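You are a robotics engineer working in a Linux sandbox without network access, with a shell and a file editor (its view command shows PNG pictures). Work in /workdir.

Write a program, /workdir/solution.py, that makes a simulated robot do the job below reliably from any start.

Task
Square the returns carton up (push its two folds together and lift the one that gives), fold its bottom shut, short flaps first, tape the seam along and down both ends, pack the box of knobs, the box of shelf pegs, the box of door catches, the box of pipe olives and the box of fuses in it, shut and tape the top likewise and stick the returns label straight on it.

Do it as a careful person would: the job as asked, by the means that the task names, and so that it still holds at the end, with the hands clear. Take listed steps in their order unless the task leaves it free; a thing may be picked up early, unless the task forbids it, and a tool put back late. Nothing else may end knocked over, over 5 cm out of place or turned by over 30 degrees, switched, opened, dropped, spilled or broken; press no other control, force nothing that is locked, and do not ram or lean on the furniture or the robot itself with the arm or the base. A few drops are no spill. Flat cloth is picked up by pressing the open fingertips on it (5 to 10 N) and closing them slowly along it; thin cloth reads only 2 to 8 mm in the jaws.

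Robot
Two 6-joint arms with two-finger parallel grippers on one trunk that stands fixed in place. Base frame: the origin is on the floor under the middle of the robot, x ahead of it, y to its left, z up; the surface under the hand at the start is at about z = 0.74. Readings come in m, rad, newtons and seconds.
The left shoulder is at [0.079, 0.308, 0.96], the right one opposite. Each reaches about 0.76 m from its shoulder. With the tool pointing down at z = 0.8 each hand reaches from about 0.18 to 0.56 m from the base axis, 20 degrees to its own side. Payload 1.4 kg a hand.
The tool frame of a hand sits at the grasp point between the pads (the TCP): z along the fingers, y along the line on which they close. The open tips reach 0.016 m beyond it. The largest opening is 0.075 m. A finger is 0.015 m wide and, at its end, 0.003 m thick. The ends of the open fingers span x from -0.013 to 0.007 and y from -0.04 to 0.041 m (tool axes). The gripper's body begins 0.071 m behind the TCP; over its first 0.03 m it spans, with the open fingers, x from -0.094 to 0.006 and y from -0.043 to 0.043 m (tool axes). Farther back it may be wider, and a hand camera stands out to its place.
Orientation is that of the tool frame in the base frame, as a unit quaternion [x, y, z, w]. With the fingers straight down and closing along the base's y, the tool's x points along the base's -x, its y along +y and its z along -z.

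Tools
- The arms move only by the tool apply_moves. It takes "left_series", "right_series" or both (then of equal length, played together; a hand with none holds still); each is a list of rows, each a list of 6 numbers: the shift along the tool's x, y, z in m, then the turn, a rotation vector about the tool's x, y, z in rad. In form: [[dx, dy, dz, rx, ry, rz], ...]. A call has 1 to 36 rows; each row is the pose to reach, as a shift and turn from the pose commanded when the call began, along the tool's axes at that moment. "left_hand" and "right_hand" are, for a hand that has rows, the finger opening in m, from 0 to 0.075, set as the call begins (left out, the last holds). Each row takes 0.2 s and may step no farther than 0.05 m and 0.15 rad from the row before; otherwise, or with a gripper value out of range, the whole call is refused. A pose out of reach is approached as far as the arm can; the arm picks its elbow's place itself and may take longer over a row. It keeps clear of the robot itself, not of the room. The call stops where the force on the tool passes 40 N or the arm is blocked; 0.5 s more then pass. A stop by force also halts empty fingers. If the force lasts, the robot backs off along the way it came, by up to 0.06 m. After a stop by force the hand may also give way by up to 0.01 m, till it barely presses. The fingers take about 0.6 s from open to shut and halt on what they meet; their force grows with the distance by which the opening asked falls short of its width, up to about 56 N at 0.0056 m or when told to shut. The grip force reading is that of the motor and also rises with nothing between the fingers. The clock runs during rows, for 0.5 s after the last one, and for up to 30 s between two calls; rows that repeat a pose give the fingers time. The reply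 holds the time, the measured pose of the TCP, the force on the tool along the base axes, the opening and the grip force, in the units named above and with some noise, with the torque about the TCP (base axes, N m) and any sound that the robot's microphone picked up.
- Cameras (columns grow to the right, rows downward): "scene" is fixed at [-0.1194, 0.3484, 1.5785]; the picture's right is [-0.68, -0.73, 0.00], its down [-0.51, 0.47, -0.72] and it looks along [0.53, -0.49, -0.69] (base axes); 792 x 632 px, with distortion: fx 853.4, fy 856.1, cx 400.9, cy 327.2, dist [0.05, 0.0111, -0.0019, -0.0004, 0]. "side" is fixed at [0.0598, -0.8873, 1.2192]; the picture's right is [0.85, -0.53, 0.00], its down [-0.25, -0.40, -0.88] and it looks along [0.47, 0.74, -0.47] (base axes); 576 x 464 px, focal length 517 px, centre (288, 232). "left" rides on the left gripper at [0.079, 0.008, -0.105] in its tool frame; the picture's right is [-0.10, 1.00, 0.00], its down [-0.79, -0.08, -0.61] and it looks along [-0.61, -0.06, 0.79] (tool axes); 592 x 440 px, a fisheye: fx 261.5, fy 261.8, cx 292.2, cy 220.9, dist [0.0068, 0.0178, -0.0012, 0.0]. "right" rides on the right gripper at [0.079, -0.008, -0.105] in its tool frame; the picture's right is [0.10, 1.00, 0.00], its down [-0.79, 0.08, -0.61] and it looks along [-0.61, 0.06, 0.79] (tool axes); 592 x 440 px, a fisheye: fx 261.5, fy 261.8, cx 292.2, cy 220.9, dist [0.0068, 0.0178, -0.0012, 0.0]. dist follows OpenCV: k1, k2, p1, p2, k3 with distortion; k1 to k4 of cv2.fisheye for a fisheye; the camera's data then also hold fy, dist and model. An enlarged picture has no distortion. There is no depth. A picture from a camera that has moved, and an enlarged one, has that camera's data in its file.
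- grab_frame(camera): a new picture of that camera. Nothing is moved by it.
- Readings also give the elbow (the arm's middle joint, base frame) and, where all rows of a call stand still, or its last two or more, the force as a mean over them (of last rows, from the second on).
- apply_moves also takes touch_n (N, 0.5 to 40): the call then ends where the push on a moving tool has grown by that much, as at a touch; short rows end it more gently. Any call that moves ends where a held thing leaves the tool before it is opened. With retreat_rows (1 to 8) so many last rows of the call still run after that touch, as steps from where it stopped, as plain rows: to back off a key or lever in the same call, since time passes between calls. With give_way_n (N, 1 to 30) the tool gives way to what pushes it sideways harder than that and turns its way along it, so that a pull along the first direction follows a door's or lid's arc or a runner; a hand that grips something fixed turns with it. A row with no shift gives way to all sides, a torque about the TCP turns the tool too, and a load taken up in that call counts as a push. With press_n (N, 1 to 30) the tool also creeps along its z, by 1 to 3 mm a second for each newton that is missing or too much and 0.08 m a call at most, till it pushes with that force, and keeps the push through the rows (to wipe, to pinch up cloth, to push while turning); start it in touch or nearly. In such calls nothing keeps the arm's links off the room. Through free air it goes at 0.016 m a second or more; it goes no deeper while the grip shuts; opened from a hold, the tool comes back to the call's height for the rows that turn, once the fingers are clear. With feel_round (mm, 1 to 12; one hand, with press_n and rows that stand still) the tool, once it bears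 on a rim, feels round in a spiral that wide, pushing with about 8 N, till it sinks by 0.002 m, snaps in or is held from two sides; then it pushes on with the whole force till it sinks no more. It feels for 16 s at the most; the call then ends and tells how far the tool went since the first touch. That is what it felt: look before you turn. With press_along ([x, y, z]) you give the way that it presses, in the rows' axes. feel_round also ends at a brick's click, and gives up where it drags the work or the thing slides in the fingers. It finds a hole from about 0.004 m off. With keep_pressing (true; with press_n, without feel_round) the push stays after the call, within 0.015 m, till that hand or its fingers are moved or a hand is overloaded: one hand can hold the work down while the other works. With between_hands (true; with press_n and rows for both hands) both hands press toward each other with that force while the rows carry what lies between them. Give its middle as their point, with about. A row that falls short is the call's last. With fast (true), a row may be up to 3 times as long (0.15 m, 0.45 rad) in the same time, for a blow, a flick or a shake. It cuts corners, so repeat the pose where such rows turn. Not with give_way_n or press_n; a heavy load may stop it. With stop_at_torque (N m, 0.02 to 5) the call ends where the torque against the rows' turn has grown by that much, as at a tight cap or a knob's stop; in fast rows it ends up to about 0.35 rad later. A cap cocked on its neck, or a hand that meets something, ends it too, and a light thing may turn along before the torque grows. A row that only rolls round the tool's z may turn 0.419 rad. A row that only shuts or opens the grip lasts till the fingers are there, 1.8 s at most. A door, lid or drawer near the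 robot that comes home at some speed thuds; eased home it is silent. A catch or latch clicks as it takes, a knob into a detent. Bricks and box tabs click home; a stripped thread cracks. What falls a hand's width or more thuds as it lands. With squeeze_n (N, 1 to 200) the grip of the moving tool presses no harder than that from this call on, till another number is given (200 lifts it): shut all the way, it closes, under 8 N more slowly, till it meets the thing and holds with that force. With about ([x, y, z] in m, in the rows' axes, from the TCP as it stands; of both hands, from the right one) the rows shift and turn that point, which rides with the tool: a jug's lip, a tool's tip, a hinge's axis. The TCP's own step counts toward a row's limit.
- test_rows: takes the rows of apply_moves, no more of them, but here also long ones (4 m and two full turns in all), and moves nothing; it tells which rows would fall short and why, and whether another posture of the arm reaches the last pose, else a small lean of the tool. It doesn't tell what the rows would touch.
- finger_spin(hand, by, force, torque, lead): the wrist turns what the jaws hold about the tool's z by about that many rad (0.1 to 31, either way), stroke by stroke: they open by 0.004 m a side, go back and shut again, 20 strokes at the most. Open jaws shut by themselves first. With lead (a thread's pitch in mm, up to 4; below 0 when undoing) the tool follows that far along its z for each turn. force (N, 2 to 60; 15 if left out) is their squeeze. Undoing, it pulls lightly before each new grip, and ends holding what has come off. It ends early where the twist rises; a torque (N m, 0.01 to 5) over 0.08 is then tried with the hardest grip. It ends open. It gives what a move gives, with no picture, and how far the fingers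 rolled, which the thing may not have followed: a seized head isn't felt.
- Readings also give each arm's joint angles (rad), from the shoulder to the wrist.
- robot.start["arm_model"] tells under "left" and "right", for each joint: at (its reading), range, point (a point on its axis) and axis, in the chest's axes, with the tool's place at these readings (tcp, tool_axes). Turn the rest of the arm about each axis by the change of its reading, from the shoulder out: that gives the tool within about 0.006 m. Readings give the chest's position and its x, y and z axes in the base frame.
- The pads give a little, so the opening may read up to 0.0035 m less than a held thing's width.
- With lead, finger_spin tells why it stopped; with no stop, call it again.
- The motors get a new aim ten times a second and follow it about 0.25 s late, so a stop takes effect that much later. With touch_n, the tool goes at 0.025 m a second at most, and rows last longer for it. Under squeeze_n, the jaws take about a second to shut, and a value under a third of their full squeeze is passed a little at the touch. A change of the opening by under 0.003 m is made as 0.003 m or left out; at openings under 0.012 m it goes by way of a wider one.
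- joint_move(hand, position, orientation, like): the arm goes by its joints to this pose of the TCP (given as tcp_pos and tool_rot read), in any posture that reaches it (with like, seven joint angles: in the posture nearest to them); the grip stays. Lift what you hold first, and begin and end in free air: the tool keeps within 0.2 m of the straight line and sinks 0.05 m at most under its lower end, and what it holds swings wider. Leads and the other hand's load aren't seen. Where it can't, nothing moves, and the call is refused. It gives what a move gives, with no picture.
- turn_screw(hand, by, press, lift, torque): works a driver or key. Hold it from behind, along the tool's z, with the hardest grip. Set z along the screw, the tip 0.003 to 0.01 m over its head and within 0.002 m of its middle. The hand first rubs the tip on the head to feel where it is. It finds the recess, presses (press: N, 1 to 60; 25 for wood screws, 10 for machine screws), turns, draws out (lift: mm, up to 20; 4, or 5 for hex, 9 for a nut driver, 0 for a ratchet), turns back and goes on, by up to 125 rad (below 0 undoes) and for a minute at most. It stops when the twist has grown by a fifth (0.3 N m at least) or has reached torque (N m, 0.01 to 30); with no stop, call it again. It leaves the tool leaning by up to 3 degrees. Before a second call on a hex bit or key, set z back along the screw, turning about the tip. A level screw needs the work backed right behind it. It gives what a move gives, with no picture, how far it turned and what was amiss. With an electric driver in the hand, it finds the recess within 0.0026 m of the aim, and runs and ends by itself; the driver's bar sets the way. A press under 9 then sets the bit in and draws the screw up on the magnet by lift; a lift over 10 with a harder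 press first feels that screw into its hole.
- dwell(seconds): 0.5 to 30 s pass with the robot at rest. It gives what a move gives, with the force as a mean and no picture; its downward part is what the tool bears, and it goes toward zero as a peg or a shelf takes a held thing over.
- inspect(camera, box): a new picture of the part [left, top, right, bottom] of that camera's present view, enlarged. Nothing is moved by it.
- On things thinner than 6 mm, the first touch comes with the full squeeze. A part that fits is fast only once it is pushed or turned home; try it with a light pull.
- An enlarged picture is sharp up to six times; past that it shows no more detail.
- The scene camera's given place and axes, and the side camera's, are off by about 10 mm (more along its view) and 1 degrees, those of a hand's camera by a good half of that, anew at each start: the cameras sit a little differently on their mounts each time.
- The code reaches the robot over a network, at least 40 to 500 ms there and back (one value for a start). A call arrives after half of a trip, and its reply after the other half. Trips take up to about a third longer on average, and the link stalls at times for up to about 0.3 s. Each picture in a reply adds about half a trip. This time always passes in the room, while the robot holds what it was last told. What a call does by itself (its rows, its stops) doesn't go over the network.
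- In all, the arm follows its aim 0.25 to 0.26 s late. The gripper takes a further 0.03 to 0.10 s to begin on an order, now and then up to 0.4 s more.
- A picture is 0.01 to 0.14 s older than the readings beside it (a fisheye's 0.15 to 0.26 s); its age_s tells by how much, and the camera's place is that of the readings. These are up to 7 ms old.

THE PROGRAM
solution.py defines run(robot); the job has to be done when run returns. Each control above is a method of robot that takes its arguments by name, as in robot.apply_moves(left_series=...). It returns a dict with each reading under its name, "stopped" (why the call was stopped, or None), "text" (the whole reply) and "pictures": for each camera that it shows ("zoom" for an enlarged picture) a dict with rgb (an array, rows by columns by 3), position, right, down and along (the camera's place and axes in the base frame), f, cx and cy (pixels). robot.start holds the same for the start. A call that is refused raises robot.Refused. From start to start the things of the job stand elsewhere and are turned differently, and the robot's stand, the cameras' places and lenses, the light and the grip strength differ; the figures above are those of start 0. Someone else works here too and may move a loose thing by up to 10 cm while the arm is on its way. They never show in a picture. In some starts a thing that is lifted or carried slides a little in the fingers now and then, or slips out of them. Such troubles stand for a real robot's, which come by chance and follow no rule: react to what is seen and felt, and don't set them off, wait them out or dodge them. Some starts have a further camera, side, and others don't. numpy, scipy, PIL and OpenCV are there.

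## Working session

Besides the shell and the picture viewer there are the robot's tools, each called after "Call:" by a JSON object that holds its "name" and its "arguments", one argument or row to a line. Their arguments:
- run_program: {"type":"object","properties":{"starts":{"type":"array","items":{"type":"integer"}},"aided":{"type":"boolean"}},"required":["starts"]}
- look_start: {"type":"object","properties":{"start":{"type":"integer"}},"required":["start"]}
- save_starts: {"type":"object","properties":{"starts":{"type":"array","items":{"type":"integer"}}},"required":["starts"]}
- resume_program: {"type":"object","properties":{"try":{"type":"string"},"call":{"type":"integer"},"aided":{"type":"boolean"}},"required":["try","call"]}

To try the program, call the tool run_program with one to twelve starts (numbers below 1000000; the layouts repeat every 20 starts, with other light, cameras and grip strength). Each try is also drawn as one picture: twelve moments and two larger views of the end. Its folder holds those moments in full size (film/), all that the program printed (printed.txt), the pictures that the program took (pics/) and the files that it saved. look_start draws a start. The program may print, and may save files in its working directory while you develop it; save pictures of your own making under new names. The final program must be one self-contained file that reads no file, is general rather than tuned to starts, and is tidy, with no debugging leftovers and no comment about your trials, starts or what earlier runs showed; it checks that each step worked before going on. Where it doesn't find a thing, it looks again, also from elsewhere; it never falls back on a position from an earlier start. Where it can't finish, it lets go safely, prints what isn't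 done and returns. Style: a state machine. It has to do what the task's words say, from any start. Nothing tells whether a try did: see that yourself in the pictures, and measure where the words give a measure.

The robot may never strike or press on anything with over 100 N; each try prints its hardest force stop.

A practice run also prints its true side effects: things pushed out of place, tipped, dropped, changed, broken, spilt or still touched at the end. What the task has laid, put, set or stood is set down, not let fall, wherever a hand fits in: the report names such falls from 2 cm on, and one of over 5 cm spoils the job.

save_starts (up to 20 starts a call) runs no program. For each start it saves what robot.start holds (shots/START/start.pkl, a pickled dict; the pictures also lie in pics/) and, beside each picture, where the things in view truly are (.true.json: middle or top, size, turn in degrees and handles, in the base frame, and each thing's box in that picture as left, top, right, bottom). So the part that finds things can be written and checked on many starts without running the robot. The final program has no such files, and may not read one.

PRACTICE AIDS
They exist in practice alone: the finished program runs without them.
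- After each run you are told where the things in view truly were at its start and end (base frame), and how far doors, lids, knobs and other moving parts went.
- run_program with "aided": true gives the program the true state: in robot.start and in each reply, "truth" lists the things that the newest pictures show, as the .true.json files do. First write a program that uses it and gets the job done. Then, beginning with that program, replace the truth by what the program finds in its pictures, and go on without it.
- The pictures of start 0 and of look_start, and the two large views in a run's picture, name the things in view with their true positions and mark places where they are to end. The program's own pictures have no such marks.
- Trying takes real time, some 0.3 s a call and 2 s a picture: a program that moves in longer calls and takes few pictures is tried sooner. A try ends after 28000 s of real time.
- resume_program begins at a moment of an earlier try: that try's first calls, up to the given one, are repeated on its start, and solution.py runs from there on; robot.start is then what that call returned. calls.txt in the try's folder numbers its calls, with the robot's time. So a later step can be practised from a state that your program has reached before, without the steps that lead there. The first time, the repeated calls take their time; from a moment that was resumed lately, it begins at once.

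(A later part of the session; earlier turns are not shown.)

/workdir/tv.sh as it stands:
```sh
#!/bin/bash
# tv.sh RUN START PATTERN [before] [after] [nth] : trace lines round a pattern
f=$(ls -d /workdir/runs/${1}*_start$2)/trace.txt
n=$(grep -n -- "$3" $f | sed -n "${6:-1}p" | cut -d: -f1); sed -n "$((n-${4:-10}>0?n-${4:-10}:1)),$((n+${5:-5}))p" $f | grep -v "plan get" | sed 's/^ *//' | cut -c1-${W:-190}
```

```bash
cd /workdir && cat src/k_tape.py
```

```text
# ----------------------------------------------------------------------------
# Taping. The right hand draws the gun over the carton from its +x end to its -x end, the handle leading,
# while the left hand holds the flaps and the carton down.
# ----------------------------------------------------------------------------
AT_END, LANDING, ON_TOP, DOWN_THE_END = END + ROLLER, END - 0.015, LID + ROLLER, LID - 0.052
HOLDING, STEADYING, BRACED = vec(2, 0, -15), vec(0, -2.5, -13), vec(-2, -1.5, -14)


def handle_grip(place, lean, side, cant=0.0):
    """The tool in the gun's frame, leaning toward the roller and canted round the handle.
    Its camera is on the roller's side, or (-1) on the other."""
    R = rot(X, cant) @ axes(vec(np.sin(lean), 0, -np.cos(lean)), x=times(side, X))
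    return pose(vec(place, HANDLE[1], 0.008 * np.abs(cant) - 0.002), R)


HANDLE_OPENING = 0.054
WORKING_GRIP = handle_grip(-0.19, rad(22), 1)


def gun_at(carton, x, z, tilt):
    """The gun with its roller at a place in the plane of the seam, its handle raised by some angle (degrees)."""
    ahead = vec(np.cos(rad(tilt)), 0, -np.sin(rad(tilt)))
    side = vec(np.sin(rad(tilt)), 0, np.cos(rad(tilt)))
    return carton.T @ pose(vec(x, 0, z), columns(ahead, side, np.cross(ahead, side)))


def gun_way(first, last):
    """Places, tilts and pushes of the gun: up the first end, along the top, over the edge, down the other end,
    the cut, and away."""
    x = vec(AT_END, AT_END, 0.075, 0, ROLLER - END, -END, -AT_END - 0.012, -AT_END, -AT_END, -AT_END - 0.03)
    z = vec(DOWN_THE_END, LID, *[ON_TOP] * 3, ON_TOP + 0.008, ON_TOP, *[DOWN_THE_END] * 3)
    tilt = vec(first, first, first - 20, (first + last) / 2 - 10, last + 10, last, last, last, 60, 55)
    return x, z, tilt, vec((-6, -6, 0, 0, 0, 0, 0, 6, 5, 0), 0, (0, 0, -7, -7, -7, 0, 0, 0, 0, 0))


class Taping(Folding):
    def rate_handle(self, poses):
        """How well the right hand can come down on the lying gun in each of some poses."""
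        return self.rate("right", chained(over(poses, 0.07), poses), HANDLE_OPENING, ("table", GUN), gripped=self.room["table"])

    def free_for_gun(self, ways):
        """For each row of places, whether the gun can go through them; it may be touching something now."""
        gun = self.things[GUN]
        room = self.room_at(gun, np.concatenate([gun.T[None], ways.reshape(-1, 4, 4)]), [GUN])
        return room[1:].reshape(ways.shape[:2]).min(1) > min(room[0] - 0.004, 0.004)

    def tow_gun(self, goal):
        """Draws the gun by a fingertip behind the boss of its hub, so that its handle comes nearer to a goal."""
        gun, arm = self.things[GUN], self.arms["right"]
        hub, way = at(gun.T, HUB + 0.026 * Z), at(goal, HANDLE) - at(gun.T, HANDLE)
        aside, far, turn, lean = (v[:, 0] for v in choices(rad(np.arange(-90, 91, 30)), (0.04, 0.07, 0.1), rad([-20, 0, 20]),
                                                           rad(np.arange(0, 66, 5))))
        ahead = heading(yaw_of(way) + aside)
        start, pull = tip_at(hub - 0.022 * ahead, aimed(yaw_of(hub - SHOULDER["right"]) + turn, lean)), times(far, ahead)
        poses = np.stack([raised(start, 0.035), start, shifted(start, pull)], 1)
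        room = self.rate("right", poses, but=[GUN])
        free = self.free_for_gun(shifted(gun.T, times(vec(0.5, 1), pull[:, None])))
        score = 1 - norm(way - pull) + 2 * np.minimum(room, 0.012) - 0.01 * lean + 5 * self.whim(len(room))
        k = best(np.where(free & (room > 0.002), score, -1), "reach the gun")
        note("  tow", pull[k].round(3), deg(lean[k]), room[k].round(3))  # DEV
        self.approach("right", poses[k], 0)
        if not self.confirm(GUN, "right"):
            raise Moved("the tape gun isn't where it was thought to be")
        _, start, end = shifted(poses[k], at(self.things[GUN].T, HUB) - at(gun.T, HUB))
        self.move({"right": raised(start, 0.015)})
        self.settle("right")
        self.move({"right": raised(start, -0.004)}, speed=0.04)
        self.move({"right": Path(chained(start, start, end), times(vec(0, 3, 3), ahead[k]) - 4 * Z)}, speed=0.05, hold=1)
        self.move({"right": raised(arm.now, vec(0, 0.05))})
        self.enter(GUN, self.things[GUN].placed(shifted(self.things[GUN].T, pull[k])))
        self.confirm(GUN, "right")

    def shift_gun(self, places, worth):
        """Takes the gun to the best of some places, or part of the way there: close over the table, or,
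        if only a canted hand reaches it, along the table in a grip too light to roll it. Where no grip
        will do, it is towed."""
        def way(place, share):
            return between(gun.T @ pose(HANDLE), place @ pose(HANDLE), share) @ pose(-HANDLE)

        gun, arm, shares, stages = self.things[GUN], self.arms["right"], vec(1, 0.65, 0.35), vec(0.25, 0.5, 0.75)
        keep = np.argsort(-worth)[:150]
        goal = places[keep[0]] if len(keep) else self.taken_from.get(GUN, gun.T)
        places, worth = way(places[keep, None], shares).reshape(-1, 4, 4), (worth[keep, None] - 0.1 * (1 - shares)).ravel()
        free = self.free_for_gun(way(places[:, None], np.append(stages, 1)))
        places, worth = places[free], worth[free]
        place, lean, side, cant = choices((-0.195, -0.235, -0.275), rad([-34, -22, -10, 0, 10, 22, 34, 46]), (1, -1),
                                          rad([0, -12, -28, -42, -54, 12, 28, 42]))
        grips = handle_grip(place, lean, side, cant)
        balls = arm.balls(arm.linkage.inverse(gun.T @ grips[:, 0])[0], HANDLE_OPENING)
        picks = np.minimum(self.rate_handle(gun.T @ grips), 0.011 + gaps_of(balls, gun.bounds()[1:], gripped=gun.bounds()))
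        ease = 1.5 * np.minimum(picks, 0.016) + (0.2 * place - 0.04 * np.abs(cant) - 0.015 * np.abs(lean))[:, 0]
        ease += self.whim(len(picks)) - 0.03 * self.misses(GUN, grips[:, 0])
        plans = []
        for i in [i for i in np.argsort(-ease) if picks[i] > 0.003 and len(places)]:
            room = np.minimum(self.rate_handle(places[:, None] @ grips[i]),
                              self.rate("right", way(places[:, None], stages) @ grips[i], 0.02, ("table", GUN)))
            score = np.where(room > 0.003, ease[i] + np.minimum(room, 0.014) + worth + 1, -1)
            if score.max() > 0:
                plans.append((score.max(), i, np.argmax(score)))
            if len(plans) == 10:
                break
        if not plans:
            return self.tow_gun(goal)
        _, i, k = max(plans)
        note("  gun to", origin(places[k]).round(3), deg(yaw_of(axis(places[k], 0))).round(), worth[k].round(3), picks[i].round(3), place[i], deg(lean[i]), side[i], deg(cant[i]))  # DEV
        dragged = abs(cant[i, 0]) > rad(20)
        self.grasp("right", GUN, grips[i, 0], HANDLE_OPENING, squeeze=18 if dragged else None)
        gun = self.things[GUN]
        poses = way(places[k], np.linspace(0, 1, 9)) @ grips[i, 0]
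        if dragged:
            arm.weight = 0.0
            self.move({"right": Path(poses, 2 * unit(origin(poses[-1]) - origin(poses[0])), NOWHERE)}, speed=0.06, turn=0.35, hold=1)
        else:
            self.move({"right": raised(poses, 0.012)}, speed=0.08, turn=0.5, hold=1)
        self.leave("right", places[k], HANDLE_OPENING)

    def gun_places(self, reach, turns):
        """Free places for the gun round the one where it was found, and how far they are from that."""
        line = np.linspace(-reach, reach, 15 if reach > 0.03 else 5)
        dx, dy, turn = choices(line, line, turns)
        middle = self.taken_from.get(GUN, self.things[GUN].T) @ pose(GUN_MIDDLE)
        places = (shifted(middle, vec(dx, dy, 0)) @ pose(R=rot(Z, turn)) @ pose(-GUN_MIDDLE))[:, 0]
        zone = [block(site, LENGTH + 0.3, WIDTH + 0.15, 0.3) for site in (self.bottom_site, self.top_site) if reach > 0.03]
        free = self.room_at(self.things[GUN], places, [GUN], zone) > 0.015
        return places[free], (np.hypot(dx, dy) + 0.08 * np.abs(turn))[free, 0]

    def resting_places(self):
        """Places where the gun can be taken and laid down in the working grip."""
        places, far = self.gun_places(0.22, rad(np.arange(0, 101, 10)))
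        room = self.rate_handle(places[:, None] @ WORKING_GRIP)
        return places[room > 0.008], (np.minimum(room, 0.018) - 0.1 * far)[room > 0.008]

    def berth(self):
        """The room that the gun needs on its way to the best of those places."""
        gun, (places, worth) = self.things[GUN], self.resting_places()
        way = between(gun.T, places[np.argmax(worth)], vec(0.5, 1)) if len(places) else []
        return [(T, half + 0.02) for place in way for T, half in gun.placed(place).bounds()]

    def take_gun(self):
        for _ in range(6):
            if self.rate_handle(self.things[GUN].T @ WORKING_GRIP[None, None])[0] < 0.004:
                self.shift_gun(*self.resting_places())
        self.pick("right", GUN, WORKING_GRIP, HANDLE_OPENING)

    def lay_gun(self):
        places, worth = self.resting_places()
        self.put("right", places[best(worth + 1, "lay the gun down")], HANDLE_OPENING)

    def stow_gun(self):
        """Puts the gun back as it was found."""
        for _ in range(6):
            distance, angle = gap(self.things[GUN].T @ pose(GUN_MIDDLE), self.taken_from[GUN] @ pose(GUN_MIDDLE))
            if distance < 0.026 and angle < rad(14):
                return
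            places, far = self.gun_places(0.014, rad([-8, -4, 0, 4, 8]))
            self.shift_gun(places, -0.6 * far)
        raise Trouble("the gun isn't back in its place")

    def plan_taping(self, carton):
        """The gun's tilts at the two ends, and the left hand's holds: across the seam, beside it, and behind the gun.
        The last has to be near the middle, or the gun would spin the carton round it."""
        shut, right, left = carton.folded(range(4), SHUT), self.arms["right"], self.arms["left"]
        gun, in_hand = Gun(), inv(WORKING_GRIP)
        held = np.column_stack([at(in_hand, gun.balls()[:, :3]), gun.balls()[:, 3]])
        first, last = choices((95, 100, 105, 110), (20, 25, 30, 35))
        x, z, tilt, push = gun_way(first[:, 0], last[:, 0])
        poses = gun_at(carton, x, z, tilt) @ WORKING_GRIP
        wrench = (Path(poses, np.tile(along(carton.T, push), (len(poses), 1)), origin(in_hand)).wrench
                  + Path(poses, (gun.weight - right.weight) * Z, at(in_hand, gun.middle)).wrench).reshape(len(poses), -1, 6)
        room = self.rate("right", poses, 0.02, ["carton", GUN], touched=shut.blocks(), held=held, wrench=wrench)
        k = int(np.argmax(np.minimum(room, 0.015) - 0.0002 * (np.abs(first - 105) + np.abs(last - 30))[:, 0]))
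        postures = right.bearing(poses[k], wrench[k])
        (middles, radii), (commanded, _) = (right.linkage.balls(Q, 0.02, held) for Q in postures)

        def hold(poses, width, force, stages, cost, **exempt):
            """The robot keeps the arms apart as they are commanded, which is well ahead of where they press."""
            other = middles[stages].reshape(-1, 3), np.tile(radii, len(middles[stages]))
            wrench = np.append(along(carton.T, force), NOWHERE)
            room = np.minimum(self.rate("left", chained(raised(poses, 0.073), poses), width, ["carton", GUN], other=other, **exempt),
                              self.rate("left", poses, width, list(self.room), wrench=wrench))
            told = left.bearing(poses[:, 0], wrench)[1]
            strain = left.strain(poses[:, 0], told)
            room, fine = np.minimum(room, 0.1 - 0.095 * strain), room > -0.01
            told_other = commanded[stages, :FINGERS.stop].reshape(-1, 3), np.tile(radii[:FINGERS.stop], len(middles[stages]))
            for Q in (told[fine], left.linkage.inverse(raised(poses[fine, 0], 0.035))[0]):
                P, sizes = left.balls(Q)
                room[fine] = np.minimum(room[fine], off_balls(P[:, :BODY.start], sizes[:BODY.start], *told_other) - 0.023)
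            i = int(np.argmax(2 * np.minimum(room, 0.016) - 0.014 * strain - cost[:, 0] + self.whim(len(cost))))
            return room[i], inv(carton.T) @ poses[i, 0]

        x, lean, tip, turn, face = choices((-0.01, -0.03, -0.05, -0.07), rad(np.arange(0, 46, 5)), rad([-8, 0, 8]), rad([-15, 0, 15]), (0, math.pi))
        across = hold(carton.T @ tip_at(vec(x, 0, LID), rot(X, tip) @ aimed(turn, lean, face)), OPEN, 1.2 * HOLDING, slice(3),
                      0.05 * np.abs(x + 0.03) + 0.02 * np.abs(tip) + 0.015 * np.abs(turn), gripped=shut.blocks())
        x, yaw, lean, roll = choices((-0.1, -0.08, -0.06, -0.04, -0.02), rad(np.arange(-130, -19, 10)),
                                     rad(np.arange(30, 73, 7)), rad(np.arange(-180, 180, 30)))
        beside = hold(tip_at(at(carton.T, vec(x, 0.064, LID)), aimed(yaw, lean, roll)), 0, STEADYING, slice(2, 7),
                      0.1 * np.abs(x + 0.04), touched=shut.blocks())
        x, y, yaw, lean, roll = choices((-0.07, -0.05, -0.03), (0.012, 0.03, 0.048), rad(np.arange(-140, -59, 10)),
                                        rad(np.arange(35, 71, 7)), rad(np.arange(-180, 180, 30)))
        behind = hold(tip_at(at(carton.T, vec(x, y, LID)), aimed(yaw, lean, roll)), 0, BRACED, slice(6, None),
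                      0.15 * np.abs(x + 0.03) + 0.4 * y, touched=shut.blocks())
        rooms, holds = zip(across, beside, behind)
        note("  taping", first[k], last[k], room[k].round(3), *(f"| {r:.3f} {at(T, TIP)[:2].round(3)} {axis(T, 2).round(2)}" for r, T in zip(rooms, holds)))  # DEV
        return min(room[k], *rooms), (first[k, 0], last[k, 0]), holds

    def set_for_taping(self):
        """Where the arms have little room for taping the carton, draws it to a place at the site where they have more."""
        self.watch()
        for _ in range(2):
            room = self.plan_taping(self.carton)[0]
            if room > (0.008, 0.004)[self.tries[self.state] % 2] and gap(self.carton.T, self.set_at(self.site).T)[0] < 0.05:
                return
            goals = [self.set_at(nudged(self.site, vec(x, -0.004, 0, 0, 0, rad(turn))))
                     for x, turn in ((0.004, 1), (0.014, 4), (-0.01, -1), (0.025, 6))]
            rooms = np.array([self.plan_taping(goal)[0] for goal in goals]) - 0.001 * np.arange(len(goals))
            if rooms.max() < min(room + 0.003, 0.01):
                return
            self.draw_to(goals[np.argmax(rooms)])

    def hold_flaps(self, hold):
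        """Presses both long flaps down with the open left hand, then narrows it to the seam."""
        self.travel({"left": raised(self.carton.T @ hold, 0.072)}, {"left": OPEN}, margin=0.015)
        self.confirm_carton(["left"])
        T, push = self.carton.T @ hold, along(self.carton.T, HOLDING)
        self.move({"left": raised(T, 0.066)})
        self.settle("left")
        self.move({"left": Path(raised(T, vec(0.045, 0.02, 0)), times(vec(0.13, 0.67, 1.2), push))}, speed=0.06)
        if self.off_course("left")[2] > 0.018:
            raise Trouble("the flaps haven't gone down")
        self.eyes.expect(self.carton.folded(range(4), SHUT), carton_doubt(0.006, 0.04, 0.03, dict.fromkeys(LONG, 0.05)))
        self.watch(["left"])
        aside = abs(at(inv(self.carton.T) @ self.arms["left"].now, TIP)[1])
        note("  hold aside", round(aside, 4))  # DEV
        if aside > 0.016:
            raise Trouble("the left hand has slid off the seam")
        self.move({"left": Path(T, push)}, grip={"left": 0.028 + 1.6 * aside}, hold=3)
        self.eyes.expect(self.carton.folded(range(4), SHUT), carton_doubt(0.004, 0.03, 0.02))

    def gauge_gun(self):
        """Looks at the gun in the hand, for where its roller is."""
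        name, grip, width = self.holding["right"]
        tool = self.arms["right"].now
        gun = HeldGun(tool, grip)
        views = self.views(corners(gun.bounds()), ["right"])
        for view in views:
            view.screen = view.screen[:-len(self.arms["right"].held)]
        fit = self.eyes.refine(gun, views, vec(0.003, 0.001, 0.003, 0.01, 0.05, 0.01), self.screens(), 0, starts=(30, 4, 1))
        self.show("gauge", views, fit)  # DEV
        note("  roller in hand off by", (1000 * at(inv(gun.T), origin(fit.thing.T))).round(1))  # DEV
        if fit.share < 0.25:
            raise Slipped("the gun has slipped in the hand")
        if fit.share > 0.4:
            self.holding["right"] = name, inv(fit.thing.T) @ tool, width

    def roller(self):
        """Where the gun's roller is, in the carton's frame."""
        p = origin(inv(self.carton.T) @ self.arms["right"].now @ inv(self.holding["right"][1]))
        note("    roller", (1000 * p).round(), self.heard.count("rip"), "snap" in self.heard)  # DEV
        return p

    def draw(self, x, z, tilt, push=NOWHERE, speed=0.04, lead=NOWHERE, brace=None, hold=0):
        """Takes the roller through some places with some push, and has the left hand change its own to brace."""
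        grip = self.holding["right"][1]
        poses = shifted(gun_at(self.carton, np.atleast_1d(x), z, np.asarray(tilt, float)) @ grip, along(self.carton.T, lead))
        paths = {"right": Path(poses, along(self.carton.T, push), origin(inv(grip)))}
        if brace is not None:
            paths["left"] = Path(self.arms["left"].goal, along(self.carton.T, brace))
        self.move(paths, speed, 0.45, hold=hold)
        self.check_hold("right")

    def roll_end(self, end, start, stop, tilt, brace):
        """Rolls up or down an end of the carton; again, if the roller slips over the edge or too little tape
        is heard to come off. Gives the roller's distance along the carton."""
        for attempt, force in enumerate((6, 6.5, 7)):
            self.heard = []
            self.draw(end * (AT_END + 0.012), start, tilt, speed=0.06)
            self.settle("right")
            self.draw(end * (AT_END - 0.006), start, tilt)
            x, lead = self.roller()[0], NOWHERE
            for share in (0.5, 1):
                self.draw(x, start, tilt, -end * share * force * X, 0.08, lead, brace)
                there = self.roller()
                lead = -min(2 * max(there[2] - start, 0), 0.025) * Z
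                if abs(there[0] - x) > 0.02:
                    start -= 0.005 * (start > stop)
                    break
            else:
                self.draw(x, stop, tilt, -end * force * X, lead=lead * (start < stop), hold=1)
                there = self.roller()
                if abs(there[0] - x) < 0.02 and (self.heard.count("rip") >= 2 or attempt):
                    return x
            clear = there[2] + 0.012 * (there[2] > LID)
            self.draw(vec(there[0], end * (AT_END + 0.012)), clear, tilt, speed=0.08)
            self.eyes.loosen(carton_doubt(0.005, 0.05))
            self.watch(["left"])
        raise Trouble("the roller doesn't stay on the carton's end")

    def roll_top(self, start, places, z, tilts, lead=NOWHERE):
        """Presses the roller on the seam, rolls it from place to place, steering by where it has got to,
        and eases off."""
        self.draw(start, z, np.interp(start, *tilts), vec(-1.5, 0, -8), 0.08, lead * Y, hold=1)
        for x in places:
            self.draw(x, z, np.interp(x, *tilts), -7.5 * Z, 0.05, lead)
            there = self.roller()
            lead = np.clip(lead + (vec(x, 0, 0) - there) * (0.8, 0.6, 0), -0.02, 0.02)
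            if abs(there[0] - x) > 0.045 or abs(there[1]) > 0.03 or there[2] < z - 0.025:
                raise Trouble("the roller has left the seam")
        self.draw(there[0], z, np.interp(x, *tilts), -1.5 * Z, 0.08)
        return lead

    def start_strip(self, first, on_top):
        """Tapes up the first end and over the edge. Gives the roller's height on the top, and its lead there."""
        self.gauge_gun()
        self.watch()
        x = self.roll_end(1, DOWN_THE_END, LID - 0.012, first, HOLDING + 0.5 * X)
        self.draw(x, self.roller()[2], first, speed=0.08, brace=HOLDING - X)
        self.heard = []
        self.draw(vec(x + 0.004, x, LANDING), vec(LID, LID + 0.026, LID + 0.022), first - vec(0, 5, 10), speed=0.06)
        self.settle("right")
        self.draw(LANDING, ON_TOP - 0.006, first - 10)
        z = min(self.roller()[2], ON_TOP - 0.002)
        lead = self.roll_top(LANDING, (0.085, 0.062), z, on_top)
        if "rip" not in self.heard:
            raise Trouble("no tape comes off on the seam")
        return z, lead

    def tape(self):
        """One strip: up the first end, along the seam, down the other end, and the cut."""
        self.set_for_taping()
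        self.take_gun()
        score, (first, last), (across, beside, behind) = self.plan_taping(self.carton)
        best(np.array([score + 0.006]), "tape the carton where it stands")
        xs, zs, tilts, _ = gun_way(first, last)
        self.approach("right", gun_at(self.carton, xs[:3] + vec(0.035, 0, 0), zs[:3], tilts[:3]) @ WORKING_GRIP, margin=0.018)
        self.check_hold("right")
        unheld, on_top = self.carton, (xs[4:0:-1], tilts[4:0:-1])
        try:
            self.hold_flaps(across)
            z, lead = self.start_strip(first, on_top)
        except Trouble:
            self.eyes.expect(unheld.placed(self.carton.T), carton_doubt(0.004, 0.03))
            raise
        self.shift_hold(beside)
        self.roll_top(self.roller()[0] + 0.005, (0.025, -0.015, -0.055, -0.085, -0.1, xs[4]), z, on_top, lead)
        self.draw(xs[5:7], z + vec(0.008, 0), last, speed=0.06)
        self.shift_hold(behind)
        x = self.roll_end(-1, z - 0.023, DOWN_THE_END, last, BRACED)
        self.cut(x)
        self.taped = self.state
        self.draw(x - vec(0, 0.03), DOWN_THE_END, 55, speed=0.08, brace=STEADYING)
        self.lift_left()
        self.travel({"left": PARKED["left"]})
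        self.draw(x - 0.035, LID + 0.04, 55, speed=0.12)
        self.lay_gun()

    def lift_left(self):
        T = self.arms["left"].now
        self.move({"left": chained(T, raised(T, 0.055))}, speed=0.12)

    def shift_hold(self, hold):
        """Takes the left hand off the carton and presses it down elsewhere with a fingertip."""
        self.lift_left()
        self.travel({"left": raised(self.carton.T @ hold, 0.035)}, {"left": 0}, margin=0.012)
        self.eyes.loosen(carton_doubt(0.004, 0.04, flaps=dict.fromkeys(LONG, 0.06)))
        self.watch(["left"])
        away, push = np.sign(at(hold, TIP)[0] - self.roller()[0]) * X, along(self.carton.T, STEADYING)
        for farther in (0, 0.012, 0.025):
            T = self.carton.T @ shifted(hold, farther * away)
            with contextlib.suppress(Crowded):
                return self.move({"left": Path(chained(raised(T, 0.02), T, T), times(vec(0, 0, 1), push))}, speed=0.08, tested=True)
        raise Trouble("the left hand finds no room on the carton")

    def cut(self, x):
        """Tilts the gun against the end till its blade is heard to part the tape."""
        self.heard = []
        for tilt, force in ((45, 4), (56, 5), (66, 6), (75, 6)):
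            there = self.roller()[0]
            if "snap" in self.heard:
                return
            if there > x + 0.03:
                raise Trouble("the roller has slipped off the carton's end")
            self.draw(there, DOWN_THE_END, tilt, force * X, speed=0.05)

    def taped_share(self, line, hand, normal):
        """How much of a line on the carton shows tape: it has another colour than the card beside it, or a glare."""
        P = at(self.carton.T, line[:, None, None] + times([(-0.01, -0.014, -0.037, -0.046), (0.01, 0.014, 0.037, 0.046)], Y) + 0.002 * normal)
        self.face(hand, P[::4, 0, 0], along(self.carton.T, normal), 0.7)
        view = self.eyes.take(hand)
        tones, seen = view.sample(P, self.carton.blocks())
        more = tones[:, :, :2].mean(2) - tones[:, :, 2:].mean(2)
        more[..., 0] = 0.5 * np.maximum(more[..., 0], 0)
        seen = seen.all(2)
        shown = (norm(more) * seen).sum(1) > 0.06 * seen.sum(1)
        note("  tape", "".join("?" if not s.any() else str(int(np.clip(30 * m[s].mean(), 0, 9))) for m, s in zip(norm(more), seen)))  # DEV
        im = view.rgb.copy(); [cv2.circle(im, tuple(p.round().astype(int).tolist()), 1, (0, 255, 0), -1) for p in view.project(P[::3]).reshape(-1, 2)]; cv2.imwrite(f"see/{self.calls():04d}_tape.jpg", im[:, :, ::-1])  # DEV
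        return shown[seen.any(1)].mean() if seen.any() else 0.0

    def check_tape(self):
        self.stand_back()
        self.eyes.loosen(carton_doubt(0.006, 0.05, flaps=dict.fromkeys(LONG, 0.04)))
        self.watch()
        if self.least(LONG) < 70:
            return False
        self.eyes.carton = self.carton.folded(range(4), SHUT)
        down = LID - np.arange(0.006, 0.034, 0.003)
        return (self.taped_share(vec(np.arange(0.006 - END, END - 0.005, 0.004), 0, LID), "right", Z) > 0.92
                and self.taped_share(vec(END, 0, down), "right", X) > 0.75
                and self.taped_share(vec(-END, 0, down), "left", -X) > 0.75)
```

```bash
cd /workdir && grep -h "TROUBLE" runs/073*/trace.txt runs/081*/trace.txt runs/088*/trace.txt | cut -c13-110 | sort | uniq -c | sort -rn; cat runs/077*/printed.txt | grep While | cut -c1-130 | sort | uniq -c | sort -rn;  grep -c "crowded" runs/0[678]*/trace.txt | grep -v ":0"
```

```text
      7 TOP_TAPE the arms can't shift the gun
      7 BOTTOM_TAPE the right hand doesn't get down round the tape gun
      5 BOTTOM_LONG the long flaps don't stay folded
      4 CLEAR the arms can't reach the pipe olives
      3 TOP_TAPE the roller has left the seam
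      3 CLEAR the pipe olives isn't where it was thought to be
      2 TOP_TAPE the left hand finds no room on the carton
      2 TOP_TAPE stopped in row 5 (right hand): the arm was blocked
      2 BOTTOM_TAPE the gun has slipped in the hand
      2 BOTTOM_TAPE stopped in row 7 (right hand): the held thing left the tool
      1 TURN stopped in row 8 (left hand): the arm was blocked (hand on something outside)
      1 TOP_TAPE stopped in row 4 (right hand): the held thing left the tool
      1 TOP_TAPE stopped in row 20 (right hand): the held thing left the tool
      1 TOP_TAPE stopped in row 11 (right hand): the held thing left the tool
      1 TOP_TAPE left hand out of reach, approached as far as the arm can
      1 TOP_LONG the long flaps don't stay folded
      1 PACK the carton has moved
      1 PACK right hand out of reach, approached as far as the arm can
      1 CLEAR the right hand has missed the pipe olives
      1 CLEAR stopped in row 3 (left hand): the held thing left the tool
      1 CLEAR stopped in row 2 (right hand): the force on the tool passed its limit at 40 N (the readings 
      1 BOTTOM_TAPE stopped in row 8 (right hand): the held thing left the tool
      8 While trying to pack the boxes: the knobs has met something in the carton.
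      5 While trying to pack the boxes: the knobs can't be found.
      3 While trying to tape the bottom: stopped in row 3 (right hand): the held thing left the tool.
      2 While trying to pack the boxes: the knobs isn't where it was thought to be.
      1 While trying to turn the carton over: stopped in row 6 (left hand): the force on the tool passed its limit at 40 N (the readings a
      1 While trying to tape the bottom: the left hand has slid off the seam.
      1 While trying to pack the boxes: the right hand doesn't get down round the shelf pegs.
      1 While trying to pack the boxes: the left hand has missed the knobs.
      1 While trying to make room for the carton: the pipe olives isn't where it was thought to be.
      1 While trying to fold the bottom's long flaps: the long flaps don't stay folded.
runs/088_start410/trace.txt:6
```

```bash
cd /workdir && W=220 ./tv.sh 088 424 "TROUBLE" 14 6 1 | cut -c1-220; grep "  taping" runs/088_start424/trace.txt | tail -4; echo ....; W=220 ./tv.sh 088 433 "TROUBLE" 14 8 1 | cut -c1-220; echo ....; W=220 ./tv.sh 088 405 "TROUBLE" 8 8 1 | cut -c1-220
```

```text
roller [133.   0.  37.] 2 False
[695] t=939.9 l p=[425,-97,867] e=[6,1,8] a=3 F=[-1,2,18] w=40 r p=[574,-308,1020] e=[-1,-1,3] a=0 F=[1,0,-4] w=22/53
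[696] t=942.6 r p=[537,-263,1060] e=[-4,-1,1] a=1 F=[3,-1,-2] w=22/53
[697] t=943.7 r p=[538,-262,1060] e=[-3,-1,1] a=0 F=[-1,-1,-5] w=22/54
[698] t=944.8 r p=[541,-260,1061] e=[0,1,2] a=0 F=[-2,0,-5] w=22/53
[699] t=946.1 r p=[543,-260,1049] e=[2,1,5] a=1 F=[0,-1,-2] w=22/53
roller [111.   4.  64.] 0 False
[700] t=948.0 r p=[542,-256,1047] e=[-1,8,0] a=1 F=[-1,0,2] w=22/54 | heard: rip
[701] t=949.4 r p=[516,-226,1048] e=[3,-1,0] a=1 F=[2,-1,4] w=22/53 | heard: rip
roller [91.  2. 63.] 2 False
[702] t=951.3 r p=[485,-186,1046] e=[3,-2,0] a=1 F=[1,-1,4] w=22/53 | heard: rip
roller [63. -1. 63.] 3 False
[703] t=953.0 r p=[485,-186,1044] e=[-2,3,-2] a=1 F=[-2,1,-3] w=22/53
[704] t=955.1 l p=[427,-97,908] e=[1,0,-14] a=1 F=[-1,2,-1] w=40 | left hand out of reach, approached as far as the arm can: row 7 (row 7: the arm would meet the other arm; short by 0.007 m and 0.0 rad)
!!! TROUBLE TOP_TAPE left hand out of reach, approached as far as the arm can
[707] t=957.9 l p=[427,-97,910] e=[0,0,0] a=0 F=[0,-1,0] w=40 r p=[485,-185,1044] e=[0,0,0] a=0 F=[0,0,-4] w=22/53
[708] t=959.3 l p=[426,-97,910] e=[0,0,0] a=0 F=[-2,2,0] w=48
[709] t=960.6 r p=[454,-199,1091] e=[-2,2,-2] a=1 F=[0,0,-6] w=22/53
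[710] t=962.5 r p=[454,-199,1091] e=[-2,2,-2] a=1 F=[0,1,-6] w=22/53
[712] t=967.7 r p=[496,-602,995] e=[0,0,0] a=0 F=[-4,3,-6] w=22/53 | heard: snap
[714] t=970.4 r p=[415,-708,814] e=[-2,1,-1] a=1 F=[0,0,-4] w=22/53
  taping [95] [35] 0.017 | 0.018 [-0.07  0.  ] [ 0.42 -0.13 -0.9 ] | 0.016 [-0.06   0.064] [ 0.65 -0.7  -0.31] | 0.011 [-0.07   0.048] [ 0.64 -0.69 -0.34]
  taping [95] [35] 0.017 | 0.018 [-0.07  0.  ] [ 0.42 -0.13 -0.9 ] | 0.016 [-0.06   0.064] [ 0.65 -0.7  -0.31] | 0.011 [-0.07   0.048] [ 0.64 -0.69 -0.34]
  taping [100] [35] 0.015 | 0.022 [-0.07  0.  ] [ 0.42 -0.   -0.91] | 0.017 [-0.06   0.064] [ 0.65 -0.7  -0.31] | 0.013 [-0.07   0.048] [ 0.61 -0.65 -0.45]
  taping [100] [35] 0.015 | 0.021 [-0.07  0.  ] [ 0.42 -0.   -0.91] | 0.017 [-0.06   0.064] [ 0.65 -0.7  -0.31] | 0.013 [-0.07   0.048] [ 0.61 -0.65 -0.45]
....
see locate shelf pegs [41] sc+le+ri+le+ri+le+ri+le+ri+le+ri+le+ri+le+ri+sc share 0.80 m 0.91 n 70 0.71/0.82/0.88 p [0.333 0.049 0.755] yaw 52.2 TRUE [0.335, 0.051, 0.755] 55.0 0
see locate door catches [41] sc+le+ri+le+ri+le+ri+le+ri+le+ri+le+ri+le+ri+sc share 0.58 m 0.76 n 48 0.50/0.68 p [0.414 0.265 0.757] yaw 106.6 TRUE [0.417, 0.268, 0.757] 106.0 0
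see locate pipe olives [41] sc+le+ri+le+ri+le+ri+le+ri+le+ri+le+ri+le+ri+sc share 0.87 m 0.96 n 75 0.69/0.92/1.00 p [0.441 0.052 0.756] yaw 85.9 TRUE [0.443, 0.054, 0.756] -95.0 0
see locate fuses [41] sc+le+ri+le+ri+le+ri+le+ri+le+ri+le+ri+le+ri+sc share 0.68 m 0.83 n 44 0.50/0.86 p [0.617 0.062 0.754] yaw 32.4 TRUE [0.616, 0.065, 0.754] -147.0 0
=== CLEAR call 41 t=38.1 real 74
site [ 0.425 -0.15   0.74 ] -50.0 0.002
site [ 0.46  -0.155  0.74 ] -52.0 0.0
shuttle knobs by right lean 28 skew 0 to [0.375 0.155 0.758] 120.0
[43] t=50.3 r p=[538,-343,878] e=[0,0,0] a=0 F=[-4,1,-1] w=71
[45] t=53.8 r p=[529,41,839] e=[4,3,-1] a=1 q=0.67/0.65 F=[-1,0,1] w=71
see confirm knobs [47] sc+ri share 1.00 m 1.05 n 76 1.00/1.00 p [0.535 0.062 0.758] yaw 91.1 TRUE [0.525, 0.057, 0.758] -89.0 0
[48] t=55.1 r p=[539,55,815] e=[4,3,4] a=2 q=0.50/0.42 F=[-4,-3,0] w=71
[49] t=56.0 r p=[538,54,816] e=[2,2,5] a=2 q=0.55/0.42 F=[-13,-9,0] w=71
[50] t=57.1 r p=[529,47,799] e=[-7,-5,-12] a=1 q=0.60/0.41 F=[4,1,2] w=71 | stopped: stopped in row 2 (right hand): the force on the tool passed its limit at 40 N (the readings are from after the stop); the commanded pos
!!! TROUBLE CLEAR stopped in row 2 (right hand): the force on the tool passed its limit at 40 N (the readings are from after the stop)
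[53] t=59.5 l p=[333,138,956] e=[0,0,0] a=0 F=[0,0,0] w=75 r p=[530,47,805] e=[2,0,3] a=0 q=0.58/0.60 F=[2,2,0] w=71
[54] t=60.9 l p=[333,138,956] e=[0,0,0] a=0 F=[1,0,0] w=75 r p=[530,48,805] e=[2,1,3] a=0 q=0.58/0.60 F=[2,2,0] w=75
[55] t=62.2 r p=[490,20,831] e=[-6,-3,-11] a=2 F=[4,3,-1] w=75
=== CLEAR call 55 t=62.2 real 103
[57] t=65.3 l p=[330,17,947] e=[1,1,0] a=1 F=[0,-1,0] w=75 r p=[387,-326,914] e=[-3,-2,-3] a=0 F=[2,0,1] w=75
see watch [60] sc+le+ri share 0.96 m 0.96 n 504 0.98/0.93/0.96 p [ 0.378 -0.256  0.747] wall [ 0.361 -0.172  0.74 ] yaw -78.4 up 0.00 corner 3 flaps [1, 1, 0, 1] TRUE [0.362, -0.171, 0.742] yaw -79.0 tilt 0 bw=178
=== CLEAR call 60 t=65.3 real 112
site [ 0.425 -0.15   0.74 ] -50.0 0.002
....
[82] t=100.3 l p=[552,-13,774] e=[2,-2,8] a=1 q=0.58/0.54 F=[1,-4,6] w=66
[83] t=101.4 l p=[552,-13,773] e=[2,-2,8] a=1 q=0.59/0.54 F=[0,-1,5] w=66
[84] t=102.6 l p=[553,-13,774] e=[3,-2,8] a=1 q=0.54/0.54 F=[0,-3,6] w=66
[85] t=103.7 l p=[553,-13,773] e=[3,-2,8] a=1 q=0.55/0.54 F=[-1,-2,6] w=66
[86] t=104.8 l p=[553,-12,773] e=[3,-2,8] a=1 q=0.54/0.56 F=[-3,0,7] w=66
[87] t=107.5 l p=[552,-8,774] e=[3,3,8] a=1 q=0.58/0.56 F=[-4,2,9] w=45/14
[88] t=109.2 l p=[553,-7,773] e=[3,3,5] a=1 q=0.57/0.55 F=[1,-2,7] w=43/12
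[89] t=111.7 l p=[551,-14,812] e=[7,-1,-7] a=1 q=0.38/0.44 F=[-2,2,0] w=12 | stopped: stopped in row 3 (left hand): the held thing left the tool; the commanded pose is now the measured one
!!! TROUBLE CLEAR stopped in row 3 (left hand): the held thing left the tool
[92] t=114.4 l p=[550,-12,797] e=[0,0,-4] a=0 q=0.44/0.41 F=[4,-2,0] w=0 r p=[274,-736,831] e=[0,0,0] a=0 F=[0,-1,0] w=75
[93] t=115.7 r p=[274,-736,830] e=[0,0,0] a=0 F=[1,-1,0] w=75
[94] t=117.1 l p=[516,8,839] e=[0,-1,-2] a=0 F=[1,-1,-1] w=0
[95] t=119.0 l p=[516,8,840] e=[0,-1,-2] a=0 F=[3,-2,-1] w=0
[97] t=120.5 l p=[473,-17,872] e=[-1,-3,-2] a=0 F=[1,0,-2] w=0
see find fuses [100] sc+si+le share 0.97 m 1.03 n 30 0.97 p [ 0.565 -0.01   0.754] yaw 23.9 TRUE [0.564, -0.006, 0.754] 24.0 0
=== CLEAR call 100 t=120.5 real 194
[102] t=124.9 l p=[459,-75,904] e=[0,2,-5] a=1 F=[3,-1,1] w=0 r p=[414,-321,925] e=[0,-2,-1] a=0 F=[-1,0,-1] w=75
```

```bash
cd /workdir && W=200 ./tv.sh 088 405 "TROUBLE" 22 0 1 | cut -c1-200 | head -16; sed -n '/def box_grips/,/def pack/p' src/i_boxes.py | head -130; sed -n '/    def grasp/,/    def check_hold/p' src/g_bench.py
```

```text
see confirm pipe olives [65] sc+si+ri share 0.93 m 1.00 n 40 0.93 p [ 0.279 -0.769  0.752] yaw 1.0 TRUE [0.283, -0.773, 0.756] 1.0 0
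shuttle fuses by left lean 15 skew 24 to [0.275 0.19  0.754] 180.0
[67] t=84.8 l p=[484,149,884] e=[0,0,0] a=0 F=[-3,2,0] w=66
[69] t=88.3 l p=[538,-12,839] e=[-2,0,4] a=0 q=0.62/0.58 F=[-3,2,0] w=66
see confirm fuses [72] sc+si+le share 0.97 m 1.03 n 36 0.97 p [ 0.55  -0.011  0.754] yaw 1.3 TRUE [0.55, -0.007, 0.754] 2.0 0
[73] t=90.3 l p=[544,-14,810] e=[-1,-1,5] a=0 q=0.50/0.50 F=[-4,4,0] w=66
[74] t=91.4 l p=[545,-15,807] e=[0,-2,1] a=1 q=0.53/0.50 F=[1,-1,0] w=66
[75] t=92.5 l p=[544,-12,802] e=[-1,1,-3] a=0 q=0.53/0.50 F=[2,-2,0] w=66
[76] t=93.6 l p=[544,-12,802] e=[-1,1,-3] a=0 q=0.53/0.50 F=[2,-1,-1] w=66
[77] t=94.7 l p=[547,-13,809] e=[2,0,4] a=1 q=0.50/0.49 F=[0,0,0] w=66
[78] t=95.8 l p=[547,-13,809] e=[2,0,4] a=1 q=0.50/0.49 F=[2,-2,0] w=66
[79] t=96.9 l p=[537,-6,790] e=[-8,7,-15] a=2 q=0.58/0.51 F=[2,-2,0] w=66
[80] t=98.2 l p=[547,-12,773] e=[-2,-1,8] a=1 q=0.57/0.56 F=[0,-2,3] w=66
[81] t=99.2 l p=[547,-11,773] e=[-3,-1,8] a=1 q=0.57/0.56 F=[-2,1,3] w=66
[82] t=100.3 l p=[552,-13,774] e=[2,-2,8] a=1 q=0.58/0.54 F=[1,-4,6] w=66
[83] t=101.4 l p=[552,-13,773] e=[2,-2,8] a=1 q=0.59/0.54 F=[0,-1,5] w=66
def box_grips(box, leans, lengthwise=False, skews=(0,), stretch=(0,)):
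    """Tool poses in a box's frame, the skews that they are taken with, how unsure they are, and the opening for them.
    A stretched grip takes the box nearer to its top and to the end that faces the hand."""
    yaw, lean, roll, skew, stretch = choices(vec(0, math.pi) + lengthwise * SHUT, leans, (0, math.pi), skews, stretch)
    keep = (((lean > 0) | (roll == 0)) & ((lean > 0.7) | (stretch == 0)))[:, 0]
    corner = (box.size[int(lengthwise)] * np.cos(skew) - box.size[1 - lengthwise] * np.abs(np.sin(skew))) / 2
    back = np.minimum(stretch, 1) * (corner - 0.011) + 0.015 * np.maximum(stretch - 1, 0)
    p = times(box.size[2] / 2 - BITE + 0.006 * np.minimum(stretch, 1) + TIP[2] * np.cos(lean), Z) - times(back, heading(yaw))
    unsure = lean + 3 * np.abs(skew) + 3 * lengthwise + 60 * back + 4 * np.maximum(stretch - 1, 0)
    return pose(p, aimed(yaw, lean, roll))[keep], skew[keep], unsure[keep, 0], min(OPEN, box.size[1 - lengthwise] + 0.026)


def lean_of(T):  # DEV
    return np.arccos(np.clip(-T[..., 2, 2], -1, 1))  # DEV


class Boxing(Surveying):
    def rate_grips(self, hand, name, poses, opening, but=(), solid=()):
        """How well a hand can come down on a box in each of some poses."""
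        return self.rate(hand, chained(hovering(poses, 0.06), poses), opening, ("table", name, *but),
                         [*solid, *self.load()], touched=self.room["table"])

    def ways_to_pick(self, hand, name, leans, plain=False):
        """The best few ways for a hand to take a box, as (score, grip, opening, skew)."""
        box, ways = self.things[name], []
        for lengthwise in (False, True)[:1 if plain or box.size[0] > 0.066 else 2]:
            grips, skews, unsure, opening = box_grips(box, leans, lengthwise, rad([0, -12, 12] + [-24, 24] * (not lengthwise)),
                                                      np.linspace(0, 2, 5))
            room = self.rate_grips(hand, name, box.T @ pose(R=rot(Z, skews)) @ grips, opening)
            score = np.minimum(room, 0.012) - 0.003 * unsure - 0.008 * self.misses(name, grips[:, 0]) + self.whim(len(room))
            ways += [(score[k], grips[k, 0], opening, skews[k, 0]) for k in np.flatnonzero(room > 0.001)]
        return sorted(ways, key=lambda way: -way[0])

    def out_of_reach(self, name):
        return not any(self.ways_to_pick(hand, name, ANY_LEAN) for hand in HANDS)

    def reach_of(self, hand, name, places, leans, **room):
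        """How well a hand could take a box from each of some places."""
        grips, *_, opening = box_grips(self.things[name], leans)
        poses = (places[:, None, None] @ grips).reshape(-1, 1, 4, 4)
        return self.rate_grips(hand, name, poses, opening, **room).reshape(len(places), len(grips)).max(1)

    def spots(self, name, margin, but, also=()):
        """Free places on the table for a box."""
        box, ((front, _), (right, left)) = self.things[name], self.table
        x, y, yaw = choices(np.arange(front + 0.03, 0.7, 0.02), np.arange(max(right + 0.06, -0.86), left, 0.02), rad(np.arange(0, 180, 30)))
        places = lying(x, y, origin(box.T)[2], yaw)[:, 0]
        gun = [(T, half + 0.04) for T, half in self.room[GUN]]
        places = places[self.room_at(box, places, but, [*also, *gun]) > margin]
        return np.random.default_rng(0).permutation(places)[:900]

    def ranks(self, name, places, **room):
        """For a box at each of some places: 3 if the right hand can take it upright, 2 if it can by leaning,
        1 if only the left hand can, else 0."""
        ranks = np.zeros(len(places))
        for rank, hand, leans in ((3, "right", UPRIGHT[:2]), (2, "right", ANY_LEAN[1:]), (1, "left", ANY_LEAN)):
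            left = np.flatnonzero(ranks == 0)
            ranks[left[self.reach_of(hand, name, places[left], leans, **room) > 0.006]] = rank
        return ranks

    def plan_shuttle(self, name, places, worth):
        """The best way to take a box to one of some places with one hand, as (score, hand, way, place)."""
        places, worth = places[worth > 0], worth[worth > 0] - 0.01 * gap(places[worth > 0], self.things[name].T)[0]
        places, worth = np.concatenate([places, places @ pose(R=rot(Z, math.pi))]), np.tile(worth, 2)
        plans = [(-1, None, None, None)]
        for hand in HANDS * bool(len(places)):
            for way in self.ways_to_pick(hand, name, ANY_LEAN)[:8]:
                room = self.rate_grips(hand, name, (places @ way[1])[:, None], way[2])
                score = np.where(room > 0.003, 3 * way[0] + np.minimum(room, 0.015) + worth + 0.2, -1)
                plans.append((score.max(), hand, way, places[np.argmax(score)]))
        return max(plans, key=lambda plan: plan[0])

    def shuttle(self, name, plan):
        _, hand, (_, grip, opening, skew), place = plan
        note(f"  shuttle {name} by {hand} lean {deg(lean_of(grip)):.0f} skew {deg(skew):.0f} to", origin(place).round(3), deg(yaw_of(axis(place, 0))).round())  # DEV
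        self.pick(hand, name, grip, opening, skew)
        self.put(hand, place, opening)

    def sweep(self, name):
        """Pushes a box that neither hand can take toward one of the shoulders, with the flat of the closed fingers."""
        box, plans = self.things[name], []
        turn, lean, side, far = (v[:, 0] for v in choices(rad(np.arange(-30, 31, 5)), rad([45, 52, 59, 65, 70]), (1, -1), (0.03, 0.06, 0.09)))
        for hand in HANDS:
            yaw = yaw_of(origin(box.T) - SHOULDER[hand]) + turn
            push = times(side, heading(yaw + SHUT))
            places = shifted(box.T @ pose(R=rot(Z, wrap(yaw - yaw_of(axis(box.T, 0)), SHUT))), times(far, push))
            R, ahead = axes(aimed(yaw, lean)[..., 2], x=push), 0.008 * heading(yaw) + (0.017 - box.size[2] / 2) * Z
            start, end = (tip_at(origin(T) + ahead - times(np.abs(along(inv(T), push)) @ box.size / 2 + off, push), R)
                          for T, off in ((box.T, 0.02), (places, 0.007)))
            poses = np.stack([raised(start, 0.055), start, end, raised(shifted(end, -0.015 * push), 0.055)], 1)
            room = self.rate(hand, poses, but=("table", name), touched=self.room["table"])
            free = (self.room_at(box, places, [name]) > 0.015) & (self.room_at(box, between(box.T, places, 0.5), [name]) > 0.008)
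            gain = np.subtract(*(np.min([norm(origin(T) - shoulder) for shoulder in SHOULDER.values()], 0) for T in (box.T, places)))
            score = np.where(free & (room > 0.002) & (gain > 0.003), gain + 2 * np.minimum(room, 0.008) + self.whim(len(room)), -1)
            plans.append((score.max(), hand, poses[np.argmax(score)], places[np.argmax(score)]))
        _, hand, poses, place = plans[best(np.array([plan[0] for plan in plans]), f"reach the {name}")]
        note("  sweep", name, hand, origin(box.T).round(3), origin(place).round(3), axis(poses[0], 2).round(2))  # DEV
        self.approach(hand, poses, 0)
        if not self.confirm(name, hand):
            raise Moved(f"the {name} isn't where it was thought to be")
        poses = shifted(poses, origin(self.things[name].T) - origin(box.T))
        self.move({hand: poses[:2]}, speed=0.07)
        self.settle(hand)
        self.move({hand: poses[2]}, speed=0.04, hold=1)
        self.move({hand: poses[3]}, hold=1)
        self.enter(name, box.placed(place))
        self.confirm(name, hand)

    def loose_boxes(self):
        return [name for name in BOXES if name in self.room]

    def make_room(self, zone, opened, but=()):
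        """Moves the boxes out of some blocks, to where they can be taken while the open carton stands as given."""
        def in_the_way(name):
            later = self.ranks(name, self.things[name].T[None], but=["carton", *BOXES], solid=solid)
            return off_blocks(spread(self.room[name]), zone).min() < 0.004 or not later[0]

        solid, stuck = [block(opened.T, LENGTH + 0.04, WIDTH + 0.04, 2 * (HINGE[1] + FLAP))], []
        for _ in range(3 * len(BOXES)):
            waiting = [name for name in self.loose_boxes() if name not in but and in_the_way(name)]
            if not waiting:
                return
            for margin, name in [(margin, name) for margin in (0.028, 0.016, 0.009) for name in waiting]:
                places = self.spots(name, margin, [name], zone)
                ranks = self.ranks(name, places, but=["carton"], solid=solid)
                plan = self.plan_shuttle(name, places, 0.01 * ranks)
                if plan[0] > 0:
                    self.shuttle(name, plan)
                    break
            else:
    def grasp(self, hand, name, grip, opening, skew=0.0, squeeze=None):
        """Grips a thing with the tool at a pose in the thing's frame; a skewed grip turns it into line."""
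        def place():
            return self.things[name].T @ pose(R=rot(Z, skew)) @ grip

        self.approach(hand, chained(over(place(), 0.07), place()), opening)
        arm = self.arms[hand]
        if not self.confirm(name, hand) or arm.linkage.inverse(over(place(), vec(0.04, 0)))[1].min() < 0:
            raise Moved(f"the {name} isn't where it was thought to be")
        thing = self.things[name]
        self.taken_from.setdefault(name, thing.T)
        self.missed.append((name, grip))
        self.move({hand: over(place(), 0.04)})
        self.settle(hand)
        self.move({hand: place()}, speed=0.07)
        self.settle(hand)
        off = self.off_course(hand)
        if off[2] > 0.008 or abs(off @ axis(arm.goal, 1)) > 0.01 or norm(off) > 0.016:
            self.move({hand: over(place(), 0.05)})
            raise Trouble(f"the {hand} hand doesn't get down round the {name}")
        self.grip({hand: 0}, squeeze_n=squeeze or thing.squeeze)
        across, size = np.abs(axis(grip, 1)), 2 * thing.bounds()[0][1]
        if arm.width > across @ size + 0.002:
            self.move({hand: raised(arm.goal, 0.003)}, hold=4)
        if not size[np.argmax(across)] - 0.008 < arm.width < across @ size + 0.008:
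            self.grip({hand: opening})
            raise Trouble(f"the {hand} hand has missed the {name}")
        self.missed.pop()
        off, jaws = self.off_course(hand), axis(arm.goal, 1)
        grip, balls = shifted(grip, along(inv(thing.T), off - (off @ jaws) * jaws)), thing.balls()
        arm.take(thing.weight, at(inv(grip), thing.middle), np.column_stack([at(inv(grip), balls[:, :3]), balls[:, 3]]))
        self.holding[hand] = name, grip, arm.width
        del self.room[name]

    def pick(self, hand, name, grip, opening, skew=0.0):
        self.grasp(hand, name, grip, opening, skew)
        self.move({hand: over(self.arms[hand].goal, 0.05)})
        self.check_hold(hand)

    def check_hold(self, hand):
```

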